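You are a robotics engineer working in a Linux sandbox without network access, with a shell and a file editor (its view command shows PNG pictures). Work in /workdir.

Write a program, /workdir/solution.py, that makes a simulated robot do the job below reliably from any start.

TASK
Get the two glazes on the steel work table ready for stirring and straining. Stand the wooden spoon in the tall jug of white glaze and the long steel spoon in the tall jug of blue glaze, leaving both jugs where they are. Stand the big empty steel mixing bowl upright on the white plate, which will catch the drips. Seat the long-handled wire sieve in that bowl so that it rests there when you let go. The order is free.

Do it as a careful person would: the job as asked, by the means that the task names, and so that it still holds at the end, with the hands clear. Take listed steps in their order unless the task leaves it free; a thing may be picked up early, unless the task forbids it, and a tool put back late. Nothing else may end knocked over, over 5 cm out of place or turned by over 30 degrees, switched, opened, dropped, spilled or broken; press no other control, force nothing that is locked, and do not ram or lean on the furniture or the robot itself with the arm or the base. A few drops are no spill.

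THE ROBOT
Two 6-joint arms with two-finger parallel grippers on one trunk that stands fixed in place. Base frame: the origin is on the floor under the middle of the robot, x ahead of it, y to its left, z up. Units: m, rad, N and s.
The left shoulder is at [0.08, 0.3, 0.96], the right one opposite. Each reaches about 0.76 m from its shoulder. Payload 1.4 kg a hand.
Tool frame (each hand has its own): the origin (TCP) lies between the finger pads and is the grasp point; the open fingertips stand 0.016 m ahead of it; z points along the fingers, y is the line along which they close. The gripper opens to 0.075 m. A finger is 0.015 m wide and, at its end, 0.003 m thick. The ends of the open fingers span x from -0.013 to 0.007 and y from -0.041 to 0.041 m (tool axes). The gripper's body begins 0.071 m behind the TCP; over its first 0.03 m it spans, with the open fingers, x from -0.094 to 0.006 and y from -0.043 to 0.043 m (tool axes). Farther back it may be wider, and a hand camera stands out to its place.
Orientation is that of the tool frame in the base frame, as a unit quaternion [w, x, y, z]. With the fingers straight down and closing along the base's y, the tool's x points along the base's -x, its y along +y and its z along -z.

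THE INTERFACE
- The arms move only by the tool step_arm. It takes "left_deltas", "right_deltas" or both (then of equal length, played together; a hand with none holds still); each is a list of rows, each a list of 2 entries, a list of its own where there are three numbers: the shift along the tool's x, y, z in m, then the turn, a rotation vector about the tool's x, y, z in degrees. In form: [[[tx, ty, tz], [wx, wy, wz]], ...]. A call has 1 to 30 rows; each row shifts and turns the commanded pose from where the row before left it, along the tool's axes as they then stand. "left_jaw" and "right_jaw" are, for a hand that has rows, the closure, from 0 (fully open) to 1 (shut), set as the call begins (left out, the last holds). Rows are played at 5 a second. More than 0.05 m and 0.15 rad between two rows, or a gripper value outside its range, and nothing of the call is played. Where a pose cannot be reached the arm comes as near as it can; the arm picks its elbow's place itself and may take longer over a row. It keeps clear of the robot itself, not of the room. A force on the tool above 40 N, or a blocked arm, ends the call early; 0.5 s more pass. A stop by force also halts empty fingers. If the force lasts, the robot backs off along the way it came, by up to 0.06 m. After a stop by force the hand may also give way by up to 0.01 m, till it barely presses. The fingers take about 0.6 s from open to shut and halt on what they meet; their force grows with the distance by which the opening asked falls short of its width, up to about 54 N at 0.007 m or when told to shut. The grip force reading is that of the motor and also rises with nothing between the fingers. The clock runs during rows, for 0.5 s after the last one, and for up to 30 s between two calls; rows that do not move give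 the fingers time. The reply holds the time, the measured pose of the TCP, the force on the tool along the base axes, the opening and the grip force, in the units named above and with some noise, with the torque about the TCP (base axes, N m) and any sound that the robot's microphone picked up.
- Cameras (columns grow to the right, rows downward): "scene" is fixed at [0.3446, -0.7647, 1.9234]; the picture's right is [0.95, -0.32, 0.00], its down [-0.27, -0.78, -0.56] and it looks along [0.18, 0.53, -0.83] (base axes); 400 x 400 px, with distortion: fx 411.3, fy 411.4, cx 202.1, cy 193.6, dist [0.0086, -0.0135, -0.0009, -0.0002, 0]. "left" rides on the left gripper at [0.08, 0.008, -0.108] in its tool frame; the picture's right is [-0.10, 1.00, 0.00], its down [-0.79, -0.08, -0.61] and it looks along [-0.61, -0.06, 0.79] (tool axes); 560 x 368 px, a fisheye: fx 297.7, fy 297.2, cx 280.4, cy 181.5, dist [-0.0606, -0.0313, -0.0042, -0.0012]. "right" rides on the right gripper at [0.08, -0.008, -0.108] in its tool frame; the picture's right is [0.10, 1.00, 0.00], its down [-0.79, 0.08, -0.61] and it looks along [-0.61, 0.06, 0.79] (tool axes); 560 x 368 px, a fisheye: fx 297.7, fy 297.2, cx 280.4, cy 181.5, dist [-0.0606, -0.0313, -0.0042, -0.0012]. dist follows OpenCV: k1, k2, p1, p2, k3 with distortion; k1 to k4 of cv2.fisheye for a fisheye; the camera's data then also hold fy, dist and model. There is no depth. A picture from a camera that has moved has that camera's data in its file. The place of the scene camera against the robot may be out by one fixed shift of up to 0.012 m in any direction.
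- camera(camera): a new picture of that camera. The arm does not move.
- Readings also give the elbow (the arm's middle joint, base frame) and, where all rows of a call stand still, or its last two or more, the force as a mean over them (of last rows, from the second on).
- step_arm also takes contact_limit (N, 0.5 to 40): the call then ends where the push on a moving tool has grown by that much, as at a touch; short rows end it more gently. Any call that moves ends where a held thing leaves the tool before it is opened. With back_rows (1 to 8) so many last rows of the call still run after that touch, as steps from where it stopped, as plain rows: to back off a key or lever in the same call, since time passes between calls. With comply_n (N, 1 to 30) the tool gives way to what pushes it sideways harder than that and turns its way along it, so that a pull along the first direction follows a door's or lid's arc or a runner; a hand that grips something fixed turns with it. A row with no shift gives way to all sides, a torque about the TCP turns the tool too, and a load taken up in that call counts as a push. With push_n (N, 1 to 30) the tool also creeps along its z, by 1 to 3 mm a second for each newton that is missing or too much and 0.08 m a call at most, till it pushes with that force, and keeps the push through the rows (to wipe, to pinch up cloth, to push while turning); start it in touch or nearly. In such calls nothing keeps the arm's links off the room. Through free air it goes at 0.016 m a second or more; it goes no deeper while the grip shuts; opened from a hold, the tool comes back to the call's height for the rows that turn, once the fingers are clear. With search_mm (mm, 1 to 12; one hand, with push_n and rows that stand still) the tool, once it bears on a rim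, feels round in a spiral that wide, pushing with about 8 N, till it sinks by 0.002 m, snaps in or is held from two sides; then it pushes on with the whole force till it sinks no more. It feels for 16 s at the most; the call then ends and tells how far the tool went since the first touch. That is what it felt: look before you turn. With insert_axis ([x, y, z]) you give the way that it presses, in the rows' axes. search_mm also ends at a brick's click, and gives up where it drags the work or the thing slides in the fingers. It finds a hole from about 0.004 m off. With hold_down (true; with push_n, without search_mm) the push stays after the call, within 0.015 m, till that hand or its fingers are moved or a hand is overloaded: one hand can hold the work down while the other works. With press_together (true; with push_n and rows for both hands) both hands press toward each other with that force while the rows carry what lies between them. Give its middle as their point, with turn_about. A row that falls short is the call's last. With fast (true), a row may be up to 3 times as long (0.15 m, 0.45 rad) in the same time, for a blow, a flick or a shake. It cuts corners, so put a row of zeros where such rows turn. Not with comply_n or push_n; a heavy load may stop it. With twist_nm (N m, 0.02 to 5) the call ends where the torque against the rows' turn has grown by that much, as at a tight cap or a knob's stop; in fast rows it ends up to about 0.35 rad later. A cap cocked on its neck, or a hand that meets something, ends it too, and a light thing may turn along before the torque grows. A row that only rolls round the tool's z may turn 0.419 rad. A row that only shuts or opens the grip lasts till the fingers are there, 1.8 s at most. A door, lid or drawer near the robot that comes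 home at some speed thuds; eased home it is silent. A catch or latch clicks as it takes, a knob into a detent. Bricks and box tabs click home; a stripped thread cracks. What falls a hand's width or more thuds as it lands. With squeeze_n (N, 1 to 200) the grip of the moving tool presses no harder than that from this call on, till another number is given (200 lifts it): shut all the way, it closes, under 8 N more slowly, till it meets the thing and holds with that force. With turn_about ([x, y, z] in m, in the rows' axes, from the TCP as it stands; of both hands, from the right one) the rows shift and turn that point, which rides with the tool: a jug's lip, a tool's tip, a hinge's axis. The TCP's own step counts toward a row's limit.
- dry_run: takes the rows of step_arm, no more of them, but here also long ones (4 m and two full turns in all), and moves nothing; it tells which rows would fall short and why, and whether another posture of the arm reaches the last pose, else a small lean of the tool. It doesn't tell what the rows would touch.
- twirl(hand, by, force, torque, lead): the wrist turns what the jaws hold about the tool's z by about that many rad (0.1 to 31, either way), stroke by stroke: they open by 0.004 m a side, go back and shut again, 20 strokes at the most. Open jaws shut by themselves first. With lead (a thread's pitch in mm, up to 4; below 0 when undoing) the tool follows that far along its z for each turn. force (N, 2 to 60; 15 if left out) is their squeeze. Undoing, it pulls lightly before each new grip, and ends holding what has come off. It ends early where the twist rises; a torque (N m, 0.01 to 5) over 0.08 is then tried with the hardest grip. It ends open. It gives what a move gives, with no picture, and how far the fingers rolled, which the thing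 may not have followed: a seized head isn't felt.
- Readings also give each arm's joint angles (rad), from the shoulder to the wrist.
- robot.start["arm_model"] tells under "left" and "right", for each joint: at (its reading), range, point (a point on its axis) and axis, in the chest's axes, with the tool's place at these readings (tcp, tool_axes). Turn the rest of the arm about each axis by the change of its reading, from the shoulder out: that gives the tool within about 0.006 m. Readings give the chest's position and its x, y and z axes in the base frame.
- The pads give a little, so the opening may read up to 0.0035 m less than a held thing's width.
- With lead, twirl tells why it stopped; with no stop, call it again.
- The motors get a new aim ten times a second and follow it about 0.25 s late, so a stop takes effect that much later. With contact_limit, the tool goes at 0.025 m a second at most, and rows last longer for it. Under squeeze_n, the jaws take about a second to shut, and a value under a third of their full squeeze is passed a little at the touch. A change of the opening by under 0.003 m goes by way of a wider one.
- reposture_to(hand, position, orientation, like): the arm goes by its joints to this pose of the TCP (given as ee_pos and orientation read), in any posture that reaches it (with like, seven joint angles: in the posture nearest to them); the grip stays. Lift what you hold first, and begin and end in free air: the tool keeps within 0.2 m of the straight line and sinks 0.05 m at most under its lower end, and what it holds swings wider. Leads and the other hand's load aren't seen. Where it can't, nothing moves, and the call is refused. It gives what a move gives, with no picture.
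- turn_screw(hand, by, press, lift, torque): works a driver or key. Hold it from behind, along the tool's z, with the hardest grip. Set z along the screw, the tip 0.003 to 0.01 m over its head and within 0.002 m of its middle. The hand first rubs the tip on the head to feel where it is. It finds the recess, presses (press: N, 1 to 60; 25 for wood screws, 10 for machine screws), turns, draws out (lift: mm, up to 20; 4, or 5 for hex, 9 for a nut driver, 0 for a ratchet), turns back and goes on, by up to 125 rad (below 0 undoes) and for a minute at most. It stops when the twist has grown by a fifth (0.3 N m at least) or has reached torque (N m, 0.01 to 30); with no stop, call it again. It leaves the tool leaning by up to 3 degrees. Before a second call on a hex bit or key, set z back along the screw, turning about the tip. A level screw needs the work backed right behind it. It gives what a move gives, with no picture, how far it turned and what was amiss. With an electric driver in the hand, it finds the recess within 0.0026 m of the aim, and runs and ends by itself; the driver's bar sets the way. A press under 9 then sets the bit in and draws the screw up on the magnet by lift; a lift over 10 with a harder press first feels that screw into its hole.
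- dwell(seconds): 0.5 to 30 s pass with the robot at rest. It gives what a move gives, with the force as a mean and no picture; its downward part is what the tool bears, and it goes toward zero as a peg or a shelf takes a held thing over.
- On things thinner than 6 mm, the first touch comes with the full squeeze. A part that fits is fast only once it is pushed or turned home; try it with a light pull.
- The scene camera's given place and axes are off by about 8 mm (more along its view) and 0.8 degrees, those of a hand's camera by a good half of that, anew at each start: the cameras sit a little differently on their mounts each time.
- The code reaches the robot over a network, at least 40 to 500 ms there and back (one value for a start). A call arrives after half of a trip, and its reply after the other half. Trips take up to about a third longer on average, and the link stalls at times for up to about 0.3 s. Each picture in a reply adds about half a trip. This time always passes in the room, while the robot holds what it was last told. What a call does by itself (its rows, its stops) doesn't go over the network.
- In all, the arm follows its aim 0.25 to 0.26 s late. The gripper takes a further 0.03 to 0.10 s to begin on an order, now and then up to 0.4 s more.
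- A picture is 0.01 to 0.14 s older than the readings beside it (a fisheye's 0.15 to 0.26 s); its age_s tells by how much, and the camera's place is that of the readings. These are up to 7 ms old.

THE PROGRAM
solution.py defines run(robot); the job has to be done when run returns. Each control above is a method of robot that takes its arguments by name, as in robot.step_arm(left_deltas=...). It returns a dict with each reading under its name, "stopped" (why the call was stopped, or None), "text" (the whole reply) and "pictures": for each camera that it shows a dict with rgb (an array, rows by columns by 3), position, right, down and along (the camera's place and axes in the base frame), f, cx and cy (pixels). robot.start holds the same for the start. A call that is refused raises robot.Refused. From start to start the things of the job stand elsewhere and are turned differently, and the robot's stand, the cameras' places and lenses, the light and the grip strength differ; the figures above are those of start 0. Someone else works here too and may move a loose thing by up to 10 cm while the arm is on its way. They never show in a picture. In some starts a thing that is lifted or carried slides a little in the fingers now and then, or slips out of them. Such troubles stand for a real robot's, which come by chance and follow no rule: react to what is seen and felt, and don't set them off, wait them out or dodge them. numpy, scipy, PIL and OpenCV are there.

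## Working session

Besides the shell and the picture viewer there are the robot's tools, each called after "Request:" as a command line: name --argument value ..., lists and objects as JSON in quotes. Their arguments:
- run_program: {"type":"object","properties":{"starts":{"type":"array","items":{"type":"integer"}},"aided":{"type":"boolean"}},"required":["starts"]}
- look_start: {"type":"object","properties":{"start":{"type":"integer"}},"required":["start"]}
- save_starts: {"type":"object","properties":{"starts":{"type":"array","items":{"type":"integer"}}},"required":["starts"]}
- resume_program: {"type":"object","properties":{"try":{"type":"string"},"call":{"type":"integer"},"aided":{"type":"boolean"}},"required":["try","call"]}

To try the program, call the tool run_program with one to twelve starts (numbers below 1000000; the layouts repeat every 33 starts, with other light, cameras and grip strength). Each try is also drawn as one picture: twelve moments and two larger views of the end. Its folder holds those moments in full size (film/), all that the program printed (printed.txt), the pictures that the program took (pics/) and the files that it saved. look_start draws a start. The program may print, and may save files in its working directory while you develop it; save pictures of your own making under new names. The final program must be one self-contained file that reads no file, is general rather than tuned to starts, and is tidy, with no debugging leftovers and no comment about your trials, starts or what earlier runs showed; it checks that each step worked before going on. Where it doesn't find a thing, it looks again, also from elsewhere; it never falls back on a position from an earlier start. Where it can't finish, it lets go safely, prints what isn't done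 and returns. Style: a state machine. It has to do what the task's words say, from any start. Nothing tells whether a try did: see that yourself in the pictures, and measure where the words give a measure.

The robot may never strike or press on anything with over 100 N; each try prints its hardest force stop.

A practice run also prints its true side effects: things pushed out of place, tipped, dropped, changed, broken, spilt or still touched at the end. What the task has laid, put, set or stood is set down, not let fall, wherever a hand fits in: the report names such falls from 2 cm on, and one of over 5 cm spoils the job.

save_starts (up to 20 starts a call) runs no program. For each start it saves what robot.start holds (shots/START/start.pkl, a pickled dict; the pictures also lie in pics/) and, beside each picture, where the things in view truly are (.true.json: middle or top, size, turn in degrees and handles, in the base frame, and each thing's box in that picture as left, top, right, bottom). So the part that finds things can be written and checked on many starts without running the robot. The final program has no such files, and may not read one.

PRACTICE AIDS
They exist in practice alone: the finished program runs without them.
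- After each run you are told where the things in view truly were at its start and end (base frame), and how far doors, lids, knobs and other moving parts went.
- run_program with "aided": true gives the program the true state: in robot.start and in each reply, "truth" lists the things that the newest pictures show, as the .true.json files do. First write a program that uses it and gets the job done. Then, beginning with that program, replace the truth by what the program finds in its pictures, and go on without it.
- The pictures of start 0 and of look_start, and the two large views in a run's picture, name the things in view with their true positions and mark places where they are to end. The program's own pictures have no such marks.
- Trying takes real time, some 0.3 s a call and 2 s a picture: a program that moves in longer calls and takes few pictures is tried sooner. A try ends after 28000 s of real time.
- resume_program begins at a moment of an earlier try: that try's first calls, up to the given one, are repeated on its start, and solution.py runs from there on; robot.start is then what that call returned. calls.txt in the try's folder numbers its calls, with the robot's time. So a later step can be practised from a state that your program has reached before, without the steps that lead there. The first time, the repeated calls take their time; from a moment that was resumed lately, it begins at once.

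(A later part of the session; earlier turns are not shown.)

View /workdir/dev/m.png

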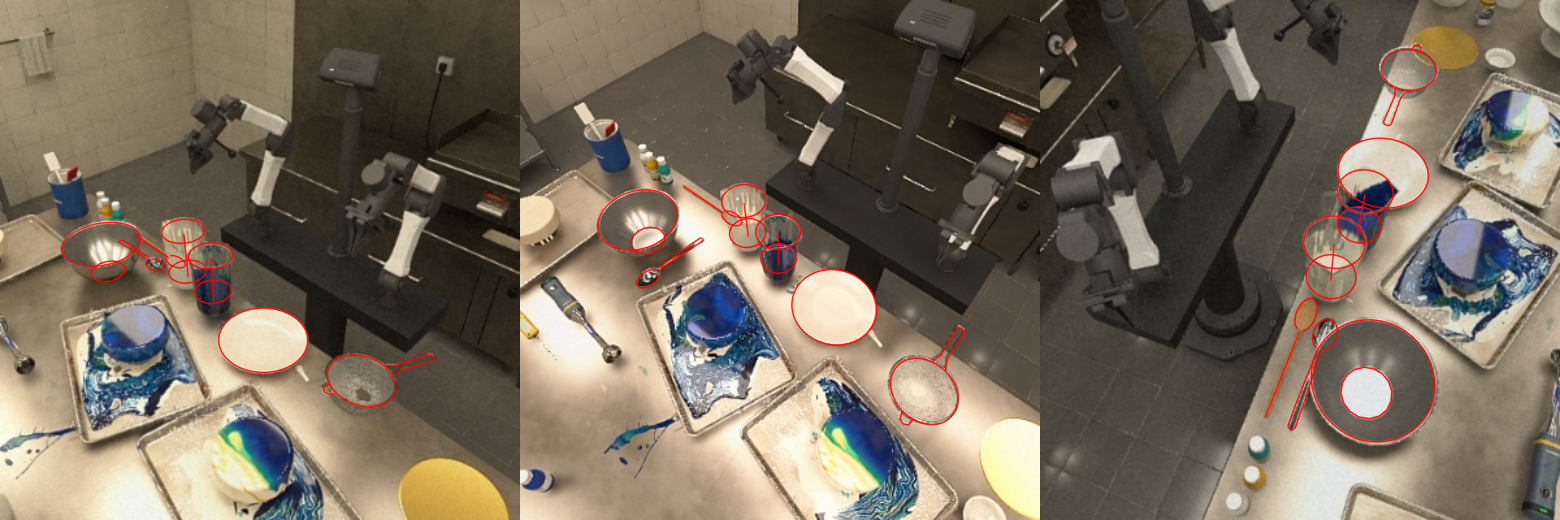

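```bash
cd /workdir/dev; wc -l core.py shapes.py vis.py outl.py eyes.py arm.py plan.py job.py dbg.py dv.py; cat core.py shapes.py; ls ../runs; ls ../runs/013_start2/pics | head -30
```

```text
  152 core.py
  136 shapes.py
  160 vis.py
  144 outl.py
  124 eyes.py
  134 arm.py
  191 plan.py
  278 job.py
   89 dbg.py
   45 dv.py
 1453 total
import collections
import copy
import enum
import itertools

import cv2
import numpy as np
from scipy.spatial.transform import Rotation

UP = np.array([0.0, 0.0, 1.0])
TABLE = 0.90
OPEN = 0.075


def rot(vector):
    return Rotation.from_rotvec(np.reshape(vector, (-1, 3))).as_matrix().reshape(*np.shape(vector), 3)


def rotvec(matrix):
    return Rotation.from_matrix(matrix).as_rotvec()


def unit(v):
    return v / (np.linalg.norm(v, axis=-1, keepdims=True) + 1e-12)


def dot(a, b):
    return np.sum(a * b, axis=-1)


def heading(angle):
    angle = np.asarray(angle, float)
    return np.stack([np.cos(angle), np.sin(angle), np.zeros_like(angle)], -1)


def bearing(v):
    return np.arctan2(v[..., 1], v[..., 0])


def pose(position, axes):
    position, axes = np.asarray(position, float), np.asarray(axes, float)
    out = np.zeros(np.broadcast_shapes(position.shape[:-1], axes.shape[:-2]) + (4, 4))
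    out[..., :3, :3], out[..., :3, 3], out[..., 3, 3] = axes, position, 1.0
    return out


def apply(frame, points):
    return points @ np.swapaxes(frame[..., :3, :3], -1, -2) + frame[..., None, :3, 3]


def shifted(frame, by):
    out = np.array(frame)
    out[..., :3, 3] += by
    return out


def blend(a, b, t):
    turn = rotvec(a[:3, :3].T @ b[:3, :3])
    return pose(a[:3, 3] + np.outer(t, b[:3, 3] - a[:3, 3]), a[:3, :3] @ rot(np.outer(t, turn)))


def camera_pose(picture):
    axes = np.column_stack([picture["right"], picture["down"], picture["along"]])
    return pose(picture["position"], rot(rotvec(axes)))


class Kinematics:
    """A posture is (azimuth, lean, bend, wrist, swing, roll), shoulder to hand."""

    def __init__(self, start, hand):
        model, used = start["arm_model"][hand], [0, 1, 3, 4, 5, 6]
        points = np.array(model["point"])[used] + start["chest position"]
        axes = np.array(model["axis"])[used]
        self.home = pose(np.add(model["tcp"], start["chest position"]),
                         rot(rotvec(np.transpose(model["tool_axes"]))))
        along = np.linalg.lstsq(np.column_stack([axes[4], -axes[5]]), points[5] - points[4], rcond=None)[0]
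        centre = points[4] + along[0] * axes[4]
        self.base = np.array([points[0, 0], points[0, 1], points[1, 2]])
        self.links = np.linalg.norm(np.diff([self.base, *points[1:4], centre], axis=0), axis=1)
        self.reach = self.home[:3, :3].T @ (self.home[:3, 3] - centre)
        side = np.sign(axes[0, 2])
        signs = np.array([side, 1, 1, 1, -side, side])
        ends = (np.array(model["range"])[used].T - np.array(model["at"])[used]) * signs
        self.low, self.high = np.sort(ends, axis=0) + self.inverse(self.home)[0]

    @staticmethod
    def tool_axes(azimuth, pitch, swing, roll):
        out, pitch, swing, roll = heading(azimuth), *(np.asarray(a)[..., None] for a in (pitch, swing, roll))
        z = np.cos(swing) * (np.sin(pitch) * out - np.cos(pitch) * UP) + np.sin(swing) * np.cross(UP, out)
        x0 = -np.cos(pitch) * out - np.sin(pitch) * UP
        x = np.cos(roll) * x0 + np.sin(roll) * np.cross(z, x0)
        return np.stack([x, np.cross(z, x), z], -1)

    def joints(self, q):
        """Shoulder, elbow, wrist and the point where the hand swings."""
        out = heading(q[..., 0])[..., None, :]
        angles = np.cumsum(q[..., 1:4], -1)[..., None]
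        steps = self.links[1:, None] * (np.sin(angles) * out + np.cos(angles) * UP)
        return self.base + np.cumsum(np.concatenate([self.links[0] * out, steps], -2), -2)

    def forward(self, q):
        axes = self.tool_axes(q[..., 0], np.pi - q[..., 1:4].sum(-1), q[..., 4], q[..., 5])
        return pose(self.joints(q)[..., 3, :] + axes @ self.reach, axes)

    def inverse(self, frame):
        """The posture for a pose, and the reach that is left over (m)."""
        offset, upper, fore, short = self.links
        centre = frame[..., :3, 3] - frame[..., :3, :3] @ self.reach - self.base
        azimuth = bearing(centre)
        out, x, z = heading(azimuth), frame[..., :3, 0], frame[..., :3, 2]
        pitch = np.arctan2(dot(z, out), -z[..., 2])
        swing = np.arcsin(np.clip(dot(z, np.cross(UP, out)), -1, 1))
        ahead = dot(centre, out) - offset - short * np.sin(pitch)
        above = centre[..., 2] + short * np.cos(pitch)
        span = np.hypot(ahead, above)
        bend = np.arccos(np.clip((span ** 2 - upper ** 2 - fore ** 2) / (2 * upper * fore), -1, 1))
        lean = np.arctan2(ahead, above) - np.arctan2(fore * np.sin(bend), upper + fore * np.cos(bend))
        x0 = -np.cos(pitch)[..., None] * out - np.sin(pitch)[..., None] * UP
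        roll = np.arctan2(dot(np.cross(x0, x), z), dot(x0, x))
        q = np.stack([azimuth, lean, bend, np.pi - pitch - lean - bend, swing, roll], -1)
        return q, upper + fore - span

    def aim(self, azimuth, radius, height, pitch, swing, roll):
        """The pose with the TCP at this place round the base; angles in degrees."""
        azimuth, *angles = np.radians([azimuth, pitch, swing, roll])
        aside = (self.tool_axes(0.0, *angles) @ self.reach)[1]
        place = self.base * [1, 1, 0] + radius * heading(azimuth) + height * UP
        return pose(place, self.tool_axes(azimuth - np.arcsin(aside / radius), *angles))


def maximise(score, start, spread, rounds=8, count=120):
    """Cross-entropy search; score takes many parameter rows at once."""
    random = np.random.default_rng(0)
    mean, cover = np.array(start, float), np.diag(np.square(spread))
    for _ in range(rounds):
        rows = np.vstack([mean, random.multivariate_normal(mean, cover, count)])
        best = rows[np.argsort(-score(rows))[:count // 6]]
        cover = 0.75 * (best - mean).T @ (best - mean) / len(best) + 0.15 * cover
        mean = best.mean(0)
    return mean


def grid(*values):
    return [a.ravel() for a in np.meshgrid(*values, indexing="ij")]


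def turned(axis, degrees):
    return pose(np.zeros(3), rot(np.radians(degrees)[..., None] * np.eye(3)[axis]))


def moved(x, y, z):
    return pose(np.stack(np.broadcast_arrays(x, y, z), -1), np.eye(3))


def box_corners(xs, ys, zs):
    return np.array(list(itertools.product(xs, ys, zs)), float)


def chain(points):
    points = np.asarray(points, float)
    return np.stack([points[:-1], points[1:]], 1)


def ring(radius, height, count=48):
    return chain(radius * heading(np.linspace(0, 2 * np.pi, count + 1)) + height * UP)


def balls_along(a, b, radius, gap=0.02):
    count = int(np.linalg.norm(np.subtract(b, a)) / gap) + 2
    return np.linspace(np.append(a, radius), np.append(b, radius), count)


def signed_corner(a, b):
    return np.hypot(np.maximum(a, 0), np.maximum(b, 0)) + np.minimum(np.maximum(a, b), 0)


class Shape:
    """A round wall (radius, height pairs) and rods (end, end, radius), standing at the origin."""

    def __init__(self, wall=(), rods=()):
        self.wall, self.rods = np.reshape(wall, (-1, 2)), rods
        rings = [np.insert(ring(r, z, int(r / 0.006) + 1)[:, 0], 3, 0.0, 1) for r, z in wall]
        self.balls = np.vstack(rings + [balls_along(*rod) for rod in rods])
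        self.radius = (np.linalg.norm(self.balls[:, :2], axis=1) + self.balls[:, 3]).max()
        self.top = (self.balls[:, 2] + self.balls[:, 3]).max()

    def distance(self, points, hollow):
        out = np.ones(len(points))
        if len(self.wall):
            beside = np.hypot(points[:, 0], points[:, 1]) - np.interp(points[:, 2], *self.wall.T[::-1])
            out = signed_corner(abs(beside) if hollow else beside, points[:, 2] - self.wall[-1, 1])
        for a, b, radius in self.rods:
            way, offset = np.subtract(b, a), points - a
            along = np.clip(offset @ way / (way @ way), 0, 1)
            out = np.minimum(out, np.linalg.norm(offset - along[:, None] * way, axis=1) - radius)
        return out


def spoon_shape(length, width):
    end = length / 2
    head = [((end - 0.06, y, 0.01), (end - 0.025, y, 0.01), 0.01) for y in (0.01 - width / 2, width / 2 - 0.01)]
    return Shape(rods=[((0.006 - end, 0, 0.008), (end - 0.006, 0, 0.008), 0.006)] + head)


def jug_shape(radius):
    handle = [((-0.096, 0, 0.05), (-0.096, 0, 0.178), 0.01), ((-0.096, 0, 0.178), (-0.07, 0, 0.183), 0.008)]
    return Shape([(radius - 0.01, 0.0), (radius, 0.203)], handle + [((0.066, 0, 0.18), (0.076, 0, 0.198), 0.005)])


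BOWL, PLATE, SIEVE = "mixing bowl", "plate", "sieve"
WOODEN, STEEL, WHITE, BLUE = "wooden spoon", "steel spoon", "white jug", "blue jug"
TARGET = {BOWL: PLATE, WOODEN: WHITE, STEEL: BLUE, SIEVE: BOWL}
LENGTH = {WOODEN: 0.299, STEEL: 0.268}
SHAPES = {
    BOWL: Shape([(0.058, 0.0), (0.097, 0.04), (0.117, 0.085), (0.127, 0.125)]),
    PLATE: Shape([(0.07, 0.0), (0.128, 0.026)]),
    SIEVE: Shape([(0.035, 0.0), (0.072, 0.035), (0.087, 0.085)],
                 [((0.085, y, 0.072), (0.232, y, 0.056), 0.003) for y in (-0.011, 0.011)]
                 + [((-0.108, -0.012, 0.091), (-0.108, 0.012, 0.091), 0.004)]),
    WOODEN: spoon_shape(LENGTH[WOODEN], 0.048),
    STEEL: spoon_shape(LENGTH[STEEL], 0.057),
    WHITE: jug_shape(0.068),
    BLUE: jug_shape(0.065),
}
SEAT = moved(0.045, 0, 0.017) @ turned(1, -23.0)
BOTTLE = Shape([(0.021, 0.0), (0.021, 0.085), (0.014, 0.1), (0.014, 0.116)])


def hand_balls(opening):
    """Balls (x, y, z, radius) that make up the hand, in the tool frame."""
    finger = []
    for z in (0.014, 0.0, -0.015, -0.03, -0.045, -0.06):
        radius = 0.002 + 0.13 * (0.014 - z)
        y, back = opening / 2 + radius, -0.013 - 0.93 * (0.016 - z)
        finger.append(balls_along((0.007 - radius, y, z), (back + radius, y, z), radius, 0.025))
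    finger = np.vstack(finger)
    corners = box_corners((-0.089, 0.001), (-0.038, 0.038), (-0.076,))[[0, 1, 3, 2, 0]]
    body = [balls_along(a, b, 0.005, 0.025)[1:] for a, b in chain(corners)]
    rear = np.insert(box_corners((-0.069, -0.019), (-0.02, 0.02), (-0.096,)), 3, 0.025, 1)
    wrist = balls_along((-0.044, 0, -0.13), (-0.044, 0, -0.19), 0.036, 0.04)
    camera = [*balls_along((0.02, 0, -0.12), (0.06, 0, -0.12), 0.008, 0.025), (0.088, 0, -0.12, 0.023)]
    return np.vstack([finger, finger * [1, -1, 1, 1], *body, rear, wrist, camera])


HAND_BODY = hand_balls(OPEN)[hand_balls(OPEN)[:, 2] < -0.07]


class Room:
    """What is known to stand on the table, and how far points keep clear of it."""

    CLUTTER = 0.15

    def __init__(self):
        self.things, self.doubtful, self.bottles, self.cleared = {}, set(), [], {}

    def place(self, name, frame):
        self.things[name] = frame
        self.doubtful.discard(name)
        self.cleared.setdefault(name, (frame[:2, 3], SHAPES[name].radius + 0.025))

    def resting(self, name, frame):
        """The frame, raised if this is the bowl and it stands on the plate."""
        on_plate = name == BOWL and PLATE in self.things and np.linalg.norm((frame - self.things[PLATE])[:2, 3]) < 0.1
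        return shifted(frame, 0.005 * on_plate * UP)

    def front(self):
        """How near to the robot the table surely reaches."""
        return min(self.things[jug][0, 3] for jug in (WHITE, BLUE)) - 0.04

    def clearance(self, points, radii, skip=(), hollow=()):
        """Points are (..., n, 3). Things farther than 0.06 m don't count."""
        flat, radii = points.reshape(-1, 3), np.broadcast_to(radii, points.shape[:-1]).ravel()
        out = np.full(len(flat), 0.06)
        solids = [(SHAPES[n], frame, n in hollow) for n, frame in self.things.items() if n not in skip]
        for shape, frame, empty in solids + [(BOTTLE, frame, False) for frame in self.bottles]:
            balls, near = apply(frame, shape.balls[:, :3]), np.arange(len(flat))
            for axis in (2, 1, 0):
                low, high = balls[:, axis].min(), balls[:, axis].max()
                near = near[abs(flat[near, axis] - (low + high) / 2) < (high - low) / 2 + 0.07 + radii[near]]
            local = (flat[near] - frame[:3, 3]) @ frame[:3, :3]
            out[near] = np.minimum(out[near], shape.distance(local, empty) - radii[near])
        low = flat[:, 2] - radii - TABLE
        near = np.flatnonzero(low < self.CLUTTER + 0.06)
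        back = max([self.things[jug][0, 3] + 0.12 for jug in (WHITE, BLUE) if jug in self.things], default=0.0)
        free = np.max([back - flat[near, 0]] + [radius - np.linalg.norm(flat[near, :2] - centre, axis=1)
                                                for centre, radius in self.cleared.values()], axis=0)
        out[near] = np.minimum(out[near], signed_corner(free - radii[near] + 0.02, low[near] - self.CLUTTER))
        return out.reshape(points.shape[:-1])
003_start27
004_start0
005_start0
006_start0
006_start4
007_start0
008_start0
008_start1
008_start11
008_start27
008_start32
008_start7
009_start11
009_start4
009_start7
010_start0
010_start1
010_start11
011_start13
011_start2
011_start27
011_start3
011_start4
011_start5
012_start13
012_start14
012_start19
012_start22
012_start29
012_start3
012_start36
012_start5
013_start2
013_start27
013_start5
000_left.json
000_left.png
000_right.json
000_right.png
000_scene.json
000_scene.png
005_right.json
005_right.png
008_right.json
008_right.png
010_right.json
010_right.png
012_right.json
012_right.png
015_right.json
015_right.png
017_right.json
017_right.png
020_right.json
020_right.png
022_right.json
022_right.png
024_right.json
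024_right.png
027_right.json
027_right.png
029_right.json
029_right.png
034_left.json
034_left.png
```

```bash
cd /workdir/dev; cat vis.py outl.py
```

```text
def hand_parts(opening):
    """Corners of the convex parts of the gripper, in the tool frame."""
    half = opening / 2
    finger = np.vstack([box_corners((-0.006, 0.007), (half, half + 0.003), (0.016,)),
                        box_corners((-0.060, 0.007), (half, half + 0.024), (-0.055,)),
                        box_corners((-0.094, 0.007), (half, half + 0.024), (-0.075,))])
    return [finger, finger * [1, -1, 1], box_corners((-0.094, 0.006), (-0.043, 0.043), (-0.105, -0.068))]


EDGE, WARM, BUSY = 0, 2, 3


def cue_field(rgb, free):
    """Per pixel: the edge's direction (as a doubled angle), warmth of colour, fine detail, and whether it counts."""
    smooth = cv2.GaussianBlur(rgb.astype(np.float32), (0, 0), 0.9)
    sharp = smooth - cv2.GaussianBlur(smooth, (0, 0), 5.0)
    gx, gy = (cv2.Sobel(sharp, cv2.CV_32F, *d, scale=1 / 8) for d in ((1, 0), (0, 1)))
    xx, yy, xy = (gx * gx).mean(2), (gy * gy).mean(2), (gx * gy).mean(2)
    contrast = cv2.GaussianBlur(xx + yy, (0, 0), 2.5) + 2.0
    light = np.log(smooth + 20)
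    detail = light.mean(2) - cv2.GaussianBlur(light.mean(2), (0, 0), 2.0)
    detail = np.sqrt(cv2.GaussianBlur(detail * detail, (0, 0), 1.5))
    return np.dstack([(yy - xx) / contrast, -2 * xy / contrast, 2.5 * (light[..., 0] - light[..., 2]),
                      2.5 * detail / (detail + 0.04), np.ones_like(xx)]) * free[..., None]


CELLS = np.dstack([*np.meshgrid(np.arange(0.2, 0.95, 0.002), np.arange(-0.9, 0.9, 0.002)), np.full((900, 375), TABLE)])


class View:
    """One picture, with the lens and the camera's pose."""

    def __init__(self, picture):
        self.rgb, self.frame = np.asarray(picture["rgb"]), camera_pose(picture)
        self.focal = np.array([picture["f"], picture.get("fy", picture["f"])])
        self.centre = np.array([picture["cx"], picture["cy"]])
        self.dist = np.array(picture.get("dist", np.zeros(5)), float)
        self.fisheye = picture.get("model") == "fisheye"
        self.free = np.zeros(self.rgb.shape[:2], np.uint8)
        self.free[3:-3, 3:-3] = 1
        if self.fisheye:
            rows, columns = np.indices(self.free.shape)
            self.free[np.hypot(columns - self.centre[0], rows - self.centre[1]) > 0.92 * self.focal[0]] = 0
        self.fields = {}

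    def lens(self, local):
        x, y, z, k = local[..., 0], local[..., 1], local[..., 2], self.dist
        if self.fisheye:
            radius = np.hypot(x, y) + 1e-9
            angle = np.arctan2(radius, z)
            scale = angle * self.squeeze(angle) / radius
            flat = np.stack([x * scale, y * scale], -1)
        else:
            x, y = x / np.maximum(z, 1e-3), y / np.maximum(z, 1e-3)
            r2 = np.minimum(x * x + y * y, 1.5)
            scale = 1 + r2 * (k[0] + r2 * (k[1] + r2 * k[4]))
            flat = np.stack([x * scale + 2 * k[2] * x * y + k[3] * (r2 + 2 * x * x),
                             y * scale + 2 * k[3] * x * y + k[2] * (r2 + 2 * y * y)], -1)
        return flat * self.focal + self.centre

    def squeeze(self, angle):
        a2, k = np.minimum(angle, 1.15) ** 2, self.dist
        return 1 + a2 * (k[0] + a2 * (k[1] + a2 * (k[2] + a2 * k[3])))

    def project(self, points):
        return self.lens((points - self.frame[:3, 3]) @ self.frame[:3, :3])

    def rays(self, pixels):
        """Unit rays of a fisheye's pixels, in the camera's axes."""
        flat = (np.asarray(pixels, float) - self.centre) / self.focal
        radius = np.linalg.norm(flat, axis=-1, keepdims=True) + 1e-9
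        angle = radius
        for _ in range(15):
            angle = radius / self.squeeze(angle)
        return np.concatenate([flat * np.sin(angle) / radius, np.cos(angle)], -1)

    def without(self, parts, margin=2):
        """The view less what these convex parts hide."""
        hidden, view = np.zeros_like(self.free), copy.copy(self)
        for corners in parts:
            if (corners.mean(0) - self.frame[:3, 3]) @ self.frame[:3, 2] > 0:
                if len(corners) < 30:
                    corners = np.vstack([(corners[:, None] * t + corners * (1 - t)).reshape(-1, 3) for t in (0.25, 0.5)])
                cv2.fillConvexPoly(hidden, cv2.convexHull(np.int32(np.clip(self.project(corners), -3000, 3000))), 1)
        view.free, view.fields = self.free & ~cv2.dilate(hidden, np.ones((2 * margin + 1,) * 2, np.uint8)), {}
        return view

    def shows(self, points):
        """The share of these points that is in view."""
        return self.sample(self.free, self.project(points)).mean()

    def sample(self, image, pixels):
        flat = np.clip(pixels, -50, 3000).astype(np.float32).reshape(-1, pixels.shape[-2], 2)
        return cv2.remap(image, flat, None, cv2.INTER_LINEAR).reshape(*pixels.shape[:-1], -1)

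    def support(self, probes, frames, blur):
        """For each frame and probe: how well the picture bears the probe out, and how far it is in view."""
        if blur not in self.fields:
            self.fields[blur] = cv2.GaussianBlur(cue_field(self.rgb, self.free), (0, 0), blur)
        local, cue = np.linalg.inv(self.frame) @ frames, probes[:, 7]
        first, last = apply(local, probes[:, :3]), apply(local, probes[:, 3:6])
        a, b = self.lens(first), self.lens(last)
        dx, dy = np.moveaxis(unit(b - a), -1, 0)
        side = np.stack([-dy, dx], -1) * (2 * self.focal[0] * probes[:, 6] / np.linalg.norm(first + last, axis=-1))[..., None]
        edge = (cue == EDGE)[:, None]
        one = self.sample(self.fields[blur], np.where(edge, (a + b) / 2 + side, a))
        two = self.sample(self.fields[blur], np.where(edge, (a + b) / 2 - side, b))
        both, step = (one + two) / 2, one * two[..., 4:] - two * one[..., 4:]
        weight = np.minimum(np.linalg.norm(b - a, axis=-1) / 3, 1)
        agree = np.select([cue == EDGE, cue == WARM], [both[..., 0] * (dx * dx - dy * dy) + both[..., 1] * 2 * dx * dy,
                                                      np.tanh(step[..., WARM])], step[..., BUSY])
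        return agree * weight, np.where(cue == EDGE, both[..., 4], one[..., 4] * two[..., 4]) * weight

    def from_above(self, height):
        """The cues over the table's top, as if all in the picture lay at this height."""
        if ("above", height) not in self.fields:
            pixels = self.project(CELLS + height * UP)
            free = self.sample(self.free, pixels)[..., 0] & (np.linalg.norm(np.gradient(pixels, axis=0), axis=-1) > 0.4)
            field = cue_field(self.sample(cv2.GaussianBlur(self.rgb, (0, 0), 0.6), pixels), free)
            self.fields["above", height] = cv2.GaussianBlur(field, (0, 0), 1.8)[::2, ::2].copy()
        return self.fields["above", height]


def feature_matches(views):
    """Rays to the same features in pairs of views: (view a, view b, ray a, ray b)."""
    sift, found = cv2.SIFT_create(contrastThreshold=0.015), []
    for view in views:
        points, codes = sift.detectAndCompute(cv2.cvtColor(view.rgb, cv2.COLOR_RGB2GRAY), view.free)
        found.append((view.rays([p.pt for p in points]), np.sqrt(codes / codes.sum(1, keepdims=True))))
    out = []
    for a, b in itertools.combinations(range(len(views)), 2):
        (rays_a, codes_a), (rays_b, codes_b) = found[a], found[b]
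        gap = 1 - codes_a @ codes_b.T
        best, two = gap.argmin(1), np.partition(gap, 1, axis=1)
        good = (two[:, 0] < 0.64 * two[:, 1]) & (gap.argmin(0)[best] == np.arange(len(best)))
        out += [(a, b, rays_a[i], rays_b[best[i]]) for i in np.flatnonzero(good)]
    return [np.array(column) for column in zip(*out)]


def epipolar_errors(frames, matches):
    """By what angle the two rays of each match miss one another."""
    a, b, rays_a, rays_b = matches
    rays_a = np.einsum("nij,nj->ni", frames[a, :3, :3], rays_a)
    rays_b = np.einsum("nij,nj->ni", frames[b, :3, :3], rays_b)
    base = unit(frames[b, :3, 3] - frames[a, :3, 3])
    across_a, across_b = np.cross(base, rays_a), np.cross(base, rays_b)
    return dot(across_a, rays_b) / np.sqrt(dot(across_a, across_a) + dot(across_b, across_b) + 1e-4)


def robust_fit(errors, start, spread, scales):
    """Gauss-Newton with a prior round zero and outliers weighted down."""
    x = np.array(start, float)
    for scale in np.repeat(scales, 3):
        now = errors(x)
        weight = 1 / (1 + (now / scale) ** 2) / scale
        slope = np.array([(errors(x + 1e-3 * step) - now) / 1e-3 for step in np.diag(spread)]).T * weight[:, None]
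        x -= spread * np.linalg.solve(slope.T @ slope + np.eye(len(x)), slope.T @ (now * weight) + x / spread)
    return x


def wires(segments, radius=0.0, gap=0.012):
    """Probes (end, end, radius, cue) for edges along these segments, or on both sides of a wire of this radius."""
    pieces = np.vstack([chain(np.linspace(a, b, int(np.linalg.norm(b - a) / gap) + 2)) for a, b in segments])
    return np.column_stack([pieces.reshape(-1, 6), np.tile([radius, EDGE], (len(pieces), 1))])


def steps(cue, more, less):
    """Probes for pairs of points, of which the first shows more of the cue."""
    return np.column_stack([more, less, np.tile([0.0, cue], (len(more), 1))])


def oval(centre, length, width, height):
    return ring(1.0, 0.0, 20)[[*range(9), *range(11, 20)]] * [length, width, 0] + [centre, 0, height]


def mirrored(points):
    return np.vstack([chain(points), chain(points) * [1, -1, 1]])


def spoon_looks(cue, edges, end, centre, length, width):
    axis = np.linspace((end + 0.006, 0, 0.005), (centre - length - 0.02, 0, 0.012), 14)
    head = oval(centre, 0.62 * length, 0.62 * width, 0.012)[:, 0]
    round_head = oval(centre, length + 0.018, width + 0.018, 0.005)[:, 0]
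    return [edges, wires(oval(centre, length, width, 0.012), 0.0, 0.02), steps(cue, head, round_head),
            steps(cue, axis, axis + [0, 0.025, 0]), steps(cue, axis, axis - [0, 0.025, 0]),
            steps(cue, axis[[0, 0, 1, 1]], axis[[0, 1, 0, 1]] - [0.035, 0, 0])]


def sieve_looks():
    handle = mirrored([(0.085, 0.019, 0), (0.116, 0.0095, 0), (0.221, 0.012, 0), (0.229, 0.0085, 0), (0.232, 0, 0)])
    ear = mirrored([(-0.086, 0.014, 0), (-0.103, 0.012, 0), (-0.11, 0, 0)])
    parts = [*np.split(wires(ring(0.085, 0.0), 0.002), 2), np.vstack([wires(handle, 0.0018), wires(ear, 0.0015, 0.02)])]
    for part in parts:
        part[:, [2, 5]] = 0.079 - 0.1 * part[:, [0, 3]]
    return parts


def jug_looks(radius, height, surface, level):
    return [*np.split(wires(ring(radius, height), 0.001), 2), *np.split(wires(ring(surface, level, 32), 0.0, 0.02), 2)]


class Looks:
    """Parts, each made of probes, by which a thing is known in pictures."""

    def __init__(self, parts):
        self.probes = np.vstack(parts)
        self.parts = np.repeat(np.eye(len(parts)), [len(part) for part in parts], 0)

    def evidence(self, views, frames, blur):
        """For each frame and part: how much speaks for it, and how much of it is in view."""
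        points = apply(frames[::len(frames) // 8 + 1], self.probes[::3, :3])
        return sum((np.array(view.support(self.probes, frames, blur)) @ self.parts for view in views if view.shows(points)),
                   np.zeros((2, len(frames), self.parts.shape[1])))

    def match(self, views, frames, blur):
        agree, seen = self.evidence(views, frames, blur).sum(-1)
        return agree / (seen + 0.3 * len(self.probes))

    def belief(self, views, frames):
        """High only where all the parts show: about 0.5 and more for the thing itself."""
        agree, seen = self.evidence(views, frames, 1.5)
        return np.exp(np.log(np.maximum(agree / (seen + 0.6 * self.parts.sum(0)), 0) + 0.03).mean(-1))

    def refine(self, views, place, spread, blurs=(4.0, 1.5, 1.5)):
        """The best of the frames place(row), for rows of about this spread round zero."""
        row, spread = np.zeros(len(spread)), np.array(spread, float)
        views = [view for view in views if view.shows(apply(place(row[None]), self.probes[:, :3])) > 0.05]
        for step, blur in enumerate(blurs if views else ()):
            row = maximise(lambda rows: self.match(views, place(rows), blur) - 0.01 * ((rows / spread) ** 2).sum(1),
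                           row, spread / 2.5 ** step, 3, 12 * len(spread) + 18)
        return place(row[None])[0]

    def best_fit(self, views, frames, vary, spread):
        """Refines each of the frames. Returns the best one and the belief in it."""
        frames = np.array([self.refine(views, vary(frame), spread) for frame in frames])
        beliefs = self.belief(views, frames)
        return frames[beliefs.argmax()], beliefs.max()

    def best_few(self, views, frames, count=3):
        """The frames that match best, no two of them much alike."""
        scores, points, few = self.match(views, frames, 2.5), apply(frames, self.probes[::5, :3]), []
        for _ in range(count):
            few.append(scores.argmax())
            scores[np.linalg.norm(points - points[few[-1]], axis=-1).max(1) < 0.02] = -np.inf
        return frames[few]

    def likely_places(self, views, yaws, count, allowed):
        """Frames on the table where the upper probes agree best with the views."""
        top = self.probes[self.probes[:, 2] > self.probes[:, 2].max() - 0.04]
        field = np.sum([view.from_above(round(top[:, 2].mean(), 2)) for view in views], 0)
        seen = field[..., 4:]
        field = np.dstack([field[..., :2] / np.sqrt(2 * seen + 2), field[..., 2:4] / (seen + 1e-3)])
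        cells, cue, scores = CELLS[::2, ::2], np.int32(top[:, 7]), []
        for yaw in yaws:
            a, b = (apply(turned(2, yaw), ends) / 0.004 + 60 for ends in (top[:, :3], top[:, 3:6]))
            across = 2 * bearing(b - a)
            side = np.cross(unit(b - a), UP) * top[:, 6:7] / 0.004
            kernel = np.zeros((121, 121, 4), np.float32)
            for place, channel, weight in [((a + b) / 2 + sign * side, channel, 0.5 * (cue == EDGE) * wave(across))
                                           for sign in (1, -1) for channel, wave in enumerate((np.cos, np.sin))] + [
                                               (a, cue, 1.0 * (cue != EDGE)), (b, cue, -1.0 * (cue != EDGE))]:
                np.add.at(kernel, (np.int32(place[:, 1] + 0.5), np.int32(place[:, 0] + 0.5), channel), weight)
            scores.append(sum(cv2.filter2D(field[..., i], -1, kernel[..., i]) for i in {0, 1, *cue}))
        scores, places = np.where(allowed(cells) & (seen[..., 0] > 0.5), scores, -np.inf), []
        for _ in range(count):
            turn, row, column = np.unravel_index(scores.argmax(), scores.shape)
            places.append(pose(cells[row, column], np.eye(3)) @ turned(2, yaws[turn]))
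            alike = np.cos(np.radians(np.subtract(yaws, yaws[turn]))) > 0.9
            scores[alike, max(row - 10, 0):row + 11, max(column - 10, 0):column + 11] = -np.inf
        return places


def on_table(frame):
    return lambda rows: moved(rows[:, 0], rows[:, 1], 0) @ frame @ turned(2, rows[:, 2])


def nudged(pivot):
    """Shifts (m) and turns (degrees) a frame along and about the pivot's axes."""
    return lambda frame: lambda rows: pivot @ pose(rows[:, :3], rot(np.radians(rows[:, 3:]))) @ np.linalg.inv(pivot) @ frame


STEEL_HANDLE = [(-0.133, 0.002, 0.002), (-0.127, 0.008, 0.002), (-0.08, 0.008, 0.008), (0.05, 0.004, 0.018)]
LOOKS = {
    BOWL: Looks([*np.split(wires(ring(0.1243, 0.122, 72), 0.0025), 4), wires(ring(0.057, 0.005, 16), 0.0, 0.03)]),
    PLATE: Looks([*np.split(wires(ring(0.1275, 0.025, 72)), 4), steps(BUSY, ring(0.1275, 0.025, 16)[:, 0], ring(0.05, 0.005, 16)[:, 0])]),
    BLUE: Looks(jug_looks(0.0644, 0.2, 0.056, 0.063) + np.split(steps(WARM, ring(0.12, 0.0, 12)[:, 0], ring(0.035, 0.063, 12)[:, 0]), 2)),
    WHITE: Looks(jug_looks(0.067, 0.204, 0.0615, 0.04)),
    SIEVE: Looks(sieve_looks()),
    WOODEN: Looks(spoon_looks(WARM, wires(chain([(-0.148, 0, 0.006), (0.064, 0, 0.008)]), 0.0055, 0.008), -0.149, 0.107, 0.044, 0.024)),
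    STEEL: Looks(spoon_looks(BUSY, wires(mirrored(STEEL_HANDLE)), -0.134, 0.094, 0.04, 0.028)),
}
JUG_HANDLE = Looks([wires(chain([(-0.095, 0, 0.06), (-0.095, 0, 0.165)]), 0.006),
                    wires(chain([(-0.07, 0, 0.187), (-0.093, 0, 0.187)]), 0.002, 0.005),
                    wires(mirrored([(0.08, 0, 0.201), (0.056, 0.034, 0.201)]), 0.001, 0.005)])
BOTTLE_LOOKS = Looks([*np.split(wires(ring(0.014, 0.116, 16)), 2), wires(chain([(0, 0, 0.01), (0, 0, 0.08)]), 0.021),
                      wires(chain([(0, 0, 0.1), (0, 0, 0.116)]), 0.014, 0.005)])


def handle_looks(name):
    """A spoon's handle alone, in three lengths."""
    probes = LOOKS[name].probes[LOOKS[name].parts[:, 0] > 0]
    return Looks(np.array_split(probes[np.argsort(probes[:, 0])], 4)[:3])
```

```bash
cd /workdir/dev; cat eyes.py arm.py
```

```text
SURE = {BOWL: 0.45, BLUE: 0.28, PLATE: 0.52, SIEVE: 0.33, WHITE: 0.23, WOODEN: 0.53, STEEL: 0.62}


class Eyes:
    """Takes pictures and keeps the room in step with what they show."""

    def __init__(self, robot, arms, room):
        self.robot, self.arms, self.room = robot, arms, room
        self.scene_frame = camera_pose(robot.start["pictures"]["scene"])

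    def look(self, arm=None):
        """A new view from this arm's camera, or else from the scene camera."""
        camera = arm.hand if arm else "scene"
        picture = self.robot.camera(camera=camera)["pictures"][camera]
        view = arm.view(picture) if arm else View(picture)
        if not arm:
            view.frame = self.scene_frame
        return view.without([part for other in self.arms if other is not arm for part in other.outline()])

    def align_scene(self, view):
        """Finds how the scene camera truly sits, from the things that the hands' cameras have found."""
        parts = []
        for name, frame in self.room.things.items():
            probes = LOOKS[name].probes
            parts.append(np.hstack([apply(frame, probes[:, :3]), apply(frame, probes[:, 3:6]), probes[:, 6:]]))
        looks, vary = Looks(parts), nudged(view.frame)
        pitch, yaw = grid(*[np.arange(-3, 3.1, 0.3)] * 2)
        guesses = looks.best_few([view], vary(np.eye(4))(np.column_stack([np.zeros((len(yaw), 3)), pitch, yaw, 0 * yaw])))
        errors = np.array([looks.refine([view], vary(guess), (0.006, 0.006, 0.012, 0.3, 0.3, 0.8), (3.0, 1.5, 1.5))
                           for guess in guesses])
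        view.frame = self.scene_frame = np.linalg.inv(errors[looks.match([view], errors, 1.5).argmax()]) @ view.frame
        view.fields = {}

    def unhidden(self, views, name):
        """The views less the other things that are tall enough to hide this one."""
        parts = [apply(frame, SHAPES[other].balls[:, :3]) for other, frame in self.room.things.items()
                 if other != name and SHAPES[other].top > SHAPES[name].top - 0.01 and other not in self.room.doubtful]
        return [view.without(parts) for view in views]

    def vacant(self, cells, radius, skip=()):
        """Where on the table the middle of something of this radius can be."""
        free = np.min([np.linalg.norm((cells - arm.base)[..., :2], axis=-1) for arm in self.arms], 0) < 0.76
        for name, frame in self.room.things.items():
            if name not in skip and name not in LENGTH and name not in self.room.doubtful:
                free &= np.linalg.norm(cells[..., :2] - frame[:2, 3], axis=-1) > SHAPES[name].wall[-1, 0] + radius - 0.03
        return free

    def search(self, name, views, within=np.inf):
        """Seeks the thing on the table, this near to where it was last."""
        looks, views, room = LOOKS[name], self.unhidden(views, name), self.room
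        last = room.things.get(name, np.eye(4))[:2, 3]
        radius = 0.0 if name in LENGTH else SHAPES[name].wall[-1, 0]

        def allowed(cells):
            return self.vacant(cells, radius, (name, TARGET.get(name))) & (np.linalg.norm(cells[..., :2] - last, axis=-1) < within)

        yaws = np.arange(0, 360, 5.0) if name in (SIEVE, WOODEN, STEEL) else [0.0]
        places = [room.resting(name, place) for place in looks.likely_places(views, yaws, 8, allowed)]
        frame, belief = looks.best_fit(views, places, on_table, (0.006, 0.006, 3))
        if belief < SURE[name]:
            return False
        if name in (WHITE, BLUE):
            frames = frame @ turned(2, np.arange(0, 360, 5.0))
            frame = frames[JUG_HANDLE.belief(views, frames).argmax()]
        room.place(name, frame)
        return True

    def search_bottles(self, views):
        places = BOTTLE_LOOKS.likely_places(views, [0.0], 10, lambda cells: self.vacant(cells, 0.07))
        frames = np.array([BOTTLE_LOOKS.refine(views, on_table(place), (0.005, 0.005, 1)) for place in places])
        self.room.bottles = list(frames[BOTTLE_LOOKS.belief(views, frames) > 0.38])

    def recheck(self, name, views):
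        """The thing's frame if the views show it about where it was, else None."""
        looks, views = LOOKS[name], self.unhidden(views, name)
        frame = looks.refine(views, on_table(self.room.things[name]), (0.006, 0.006, 2 if name in TARGET else 0.1))
        agree, seen = looks.evidence(views, frame[None], 1.5).sum(-1)[:, 0]
        return frame if agree >= 0.6 * SURE[name] * seen - 2 else None

    def held(self, arm, name, grasp, views):
        """The grasp as it is now, or None if the views don't show the thing in the hand."""
        looks, tool = LOOKS[name], arm.tool()
        on_edge = name == STEEL and arm.reading("opening") < 0.006
        slide, pivot, roll = grid(np.arange(-0.04, 0.041, 0.01), np.arange(-45, 46, 2.5), (-90.0, 90.0) if on_edge else (0.0,))
        pinch = moved(*grasp[:3, 3])
        frames = tool @ turned(1, pivot) @ np.linalg.inv(grasp) @ pinch @ turned(0, roll) @ np.linalg.inv(pinch)
        frames = frames @ (turned(2, slide * 450) if name == BOWL else moved(slide, 0, 0))
        spread = (0.006, 0.005, 0.006, 6 if name == BOWL else 3, 3, 3)
        frame, belief = looks.best_fit(views, looks.best_few(views, frames), nudged(tool), spread)
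        return np.linalg.inv(frame) @ tool if belief > 0.2 else None

    def standing(self, name, views):
        """Whether this spoon stands in its jug."""
        looks, jug = handle_looks(name), self.room.things[TARGET[name]]
        around, foot, roll = grid(np.arange(0, 360, 8.0), (-0.04, -0.02, 0.0, 0.02), np.arange(0, 180, 45.0))
        frames = (jug @ turned(2, around) @ moved(foot, 0, 0.008) @ turned(1, 90 + np.degrees((0.058 - foot) / 0.2))
                  @ turned(0, roll) @ moved(-LENGTH[name] / 2, 0, -0.008))
        frame, belief = looks.best_fit(views, looks.best_few(views, frames, 4),
                                       lambda frame: nudged(frame @ moved(-0.07, 0, 0.008))(frame),
                                       (0.002, 0.005, 0.005, 25, 3, 3))
        if belief > 0.5:
            self.room.place(name, frame)
        return belief > 0.5

    def seated(self, views):
        """Whether the sieve rests in the bowl."""
        looks, bowl = LOOKS[SIEVE], self.room.things[BOWL]
        frames = bowl @ turned(2, np.arange(0, 360, 4.0)) @ SEAT
        frame, belief = looks.best_fit(views, looks.best_few(views, frames),
                                       lambda frame: nudged(frame @ moved(0, 0, 0.08))(frame), (0.008, 0.008, 0.008, 6, 4, 3))
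        if belief > 0.3:
            self.room.place(SIEVE, frame)
        return belief > 0.3

    def in_place(self, name, views):
        """Whether the views show this thing where the task wants it."""
        if name in LENGTH:
            return self.standing(name, views)
        if not self.search(BOWL, views, 0.2):
            return False
        off = np.linalg.norm((self.room.things[BOWL] - self.room.things[PLATE])[:2, 3])
        return self.seated(views) if name == SIEVE else off < 0.025


class Setback(Exception):
    """A step did not go as planned."""


class Arm(Kinematics):
    """One arm. Postures are what the motors read; tool poses are where the hand truly is."""

    def __init__(self, robot, hand):
        super().__init__(robot.start, hand)
        self.robot, self.hand, self.reply = robot, hand, robot.start
        self.command, self.jaw = self.home, OPEN
        self.turn_error = np.zeros(4)
        self.mount = self.built_mount = np.linalg.inv(self.home) @ camera_pose(robot.start["pictures"][hand])
        self.load = np.zeros((0, 4))

    def reading(self, name):
        return self.reply[f"{self.hand}_{name}"]

    def measured(self):
        return pose(self.reading("ee_pos"), Rotation.from_quat(np.roll(self.reading("orientation"), -1)).as_matrix())

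    def posture(self):
        return self.inverse(self.measured())[0]

    def tool_at(self, q):
        out, frame = heading(q[..., 0]), self.forward(q)
        lever = dot(frame[..., :3, 3] - 0.17 * frame[..., :3, 2] - self.joints(q)[..., 2, :], out)
        azimuth, pitch, swing, roll = self.turn_error
        axes = self.tool_axes(q[..., 0] + azimuth, np.pi - q[..., 1:4].sum(-1) + pitch - 0.12 * lever,
                              q[..., 4] + swing, q[..., 5] + roll)
        return pose(frame[..., :3, 3], axes)

    def tool(self):
        return self.tool_at(self.posture())

    def outline(self):
        """Corners of the convex parts of the whole arm."""
        parts = hand_parts(self.reading("opening")) + [box_corners((0.0, 0.11), (-0.02, 0.02), (-0.135, -0.105))]
        ends = [*self.joints(self.posture()), apply(self.tool(), np.array([[-0.044, 0, -0.12]]))[0]]
        cube = box_corners(*[(-0.033, 0.033)] * 3)
        return [apply(self.tool(), part) for part in parts] + [np.vstack([a + cube, b + cube]) for a, b in chain(ends)]

    def view(self, picture):
        view = View(picture)
        view.posture = self.inverse(view.frame @ np.linalg.inv(self.built_mount))[0]
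        view = view.without([apply(self.forward(view.posture), part) for part in hand_parts(self.reading("opening"))], 12)
        view.frame = self.tool_at(view.posture) @ self.mount
        return view

    def calibrate(self, views):
        """Finds how wrist and camera truly sit, from what the views have in common."""
        matches, postures = feature_matches(views), np.array([view.posture for view in views])

        def cameras(x):
            self.turn_error, self.mount = x[:4], pose(x[4:7], rot(x[7:])) @ self.built_mount
            return self.tool_at(postures) @ self.mount

        spread = np.r_[np.radians([1, 3, 3, 3]), [0.004] * 3, [0.006] * 3]
        best = robust_fit(lambda x: epipolar_errors(cameras(x), matches), np.zeros(10), spread,
                          np.array([20, 12, 6, 3, 1.5, 1]) / 298)
        for view, frame in zip(views, cameras(best)):
            view.frame = frame

    def solve(self, frames):
        """Postures that bring the hand to these poses, and their room to the joints' ends (rad)."""
        q, slack = self.inverse(frames)
        for _ in range(2):
            read, true = self.forward(q), self.tool_at(q)
            axes = read[..., :3, :3] @ np.swapaxes(true[..., :3, :3], -1, -2) @ frames[..., :3, :3]
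            q, slack = self.inverse(pose(frames[..., :3, 3] + read[..., :3, 3] - true[..., :3, 3], axes))
        return q, np.where(slack > 0, self.leeway(q), slack - 1)

    def leeway(self, q):
        return np.minimum(np.minimum(q - self.low, self.high - q).min(-1), (q[..., 2] - 0.2) / 2)

    def raised(self, q, height):
        """The posture after the shoulder alone has lifted the hand by about this much."""
        radius = np.linalg.norm((self.forward(q)[..., :3, 3] - self.base)[..., :2], axis=-1) - self.links[0]
        return q - (height / radius)[..., None] * np.eye(6)[1]

    def balls(self, q, opening, load=None):
        """Centres and radii of the balls that make up hand, load and forearm."""
        local = np.vstack([hand_balls(opening), self.load if load is None else load])
        joints = self.joints(q)
        forearm = joints[..., 1:2, :] + np.linspace(0.4, 1, 4)[:, None] * (joints[..., 2:3, :] - joints[..., 1:2, :])
        return np.concatenate([apply(self.tool_at(q), local[:, :3]), forearm], -2), np.r_[local[:, 3], [0.04] * 4]

    def follow(self, postures, step=0.04, opening=None, rest=1, **options):
        """Moves through the postures, at most step metres a row. Returns why it stopped early, if it did."""
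        corners = np.array([self.inverse(self.command)[0], *postures])
        fine = np.vstack([corners[:1]] + [np.linspace(a, b, 13)[1:] for a, b in chain(corners)])
        frames = self.forward(fine)
        moves = np.linalg.inv(frames[:-1]) @ frames[1:]
        effort = np.cumsum([0, *np.maximum(np.linalg.norm(moves[:, :3, 3], axis=1) / step,
                                           np.linalg.norm(rotvec(moves[:, :3, :3]), axis=1) / (3.2 * step))])
        pace = np.ones(int(effort[-1]) + 2)
        pace[[0, -1]] = 0.5
        marks = np.cumsum(pace) / pace.sum() * effort[-1]
        frames = self.forward(np.column_stack([np.interp(marks, effort, joint) for joint in fine.T]))
        frames = np.array([self.command, *frames] + [frames[-1]] * rest)
        moves = np.linalg.inv(frames[:-1]) @ frames[1:]
        rows = np.stack([moves[:, :3, 3], np.degrees(rotvec(moves[:, :3, :3]))], 1).round(6).tolist()
        if opening is not None:
            self.jaw = opening
            options[f"{self.hand}_jaw"] = 1 - opening / OPEN
        for first in range(0, len(rows), 30):
            self.reply = self.robot.step_arm(**{f"{self.hand}_deltas": rows[first:first + 30]}, **options)
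            short = next((key for key in self.reply if "out of reach" in key), None)
            if self.reply["stopped"] or short:
                self.command = self.measured()
                return self.reply["stopped"] or short
        self.command = frames[-1]
        return None

    def aimed(self):
        return self.inverse(self.command)[0]

    def trimmed(self, q):
        """What to command so that the joints, trailing as they do now, come to rest at q."""
        lag = np.clip(self.aimed() - self.posture(), -0.16, 0.16)
        return np.clip(q + lag, self.low + 0.01, self.high - 0.01)

    def settle(self, q, within=0.002):
        """Takes out what sag and friction have left between the hand and this posture."""
        for _ in range(3):
            miss = np.linalg.inv(self.forward(q)) @ self.measured()
            if np.linalg.norm(miss[:3, 3]) + 0.06 * np.linalg.norm(rotvec(miss[:3, :3])) < within:
                break
            self.follow([self.trimmed(q)], 0.008)

    def grip(self, opening):
        return self.follow([self.aimed()], opening=opening, rest=3)
```

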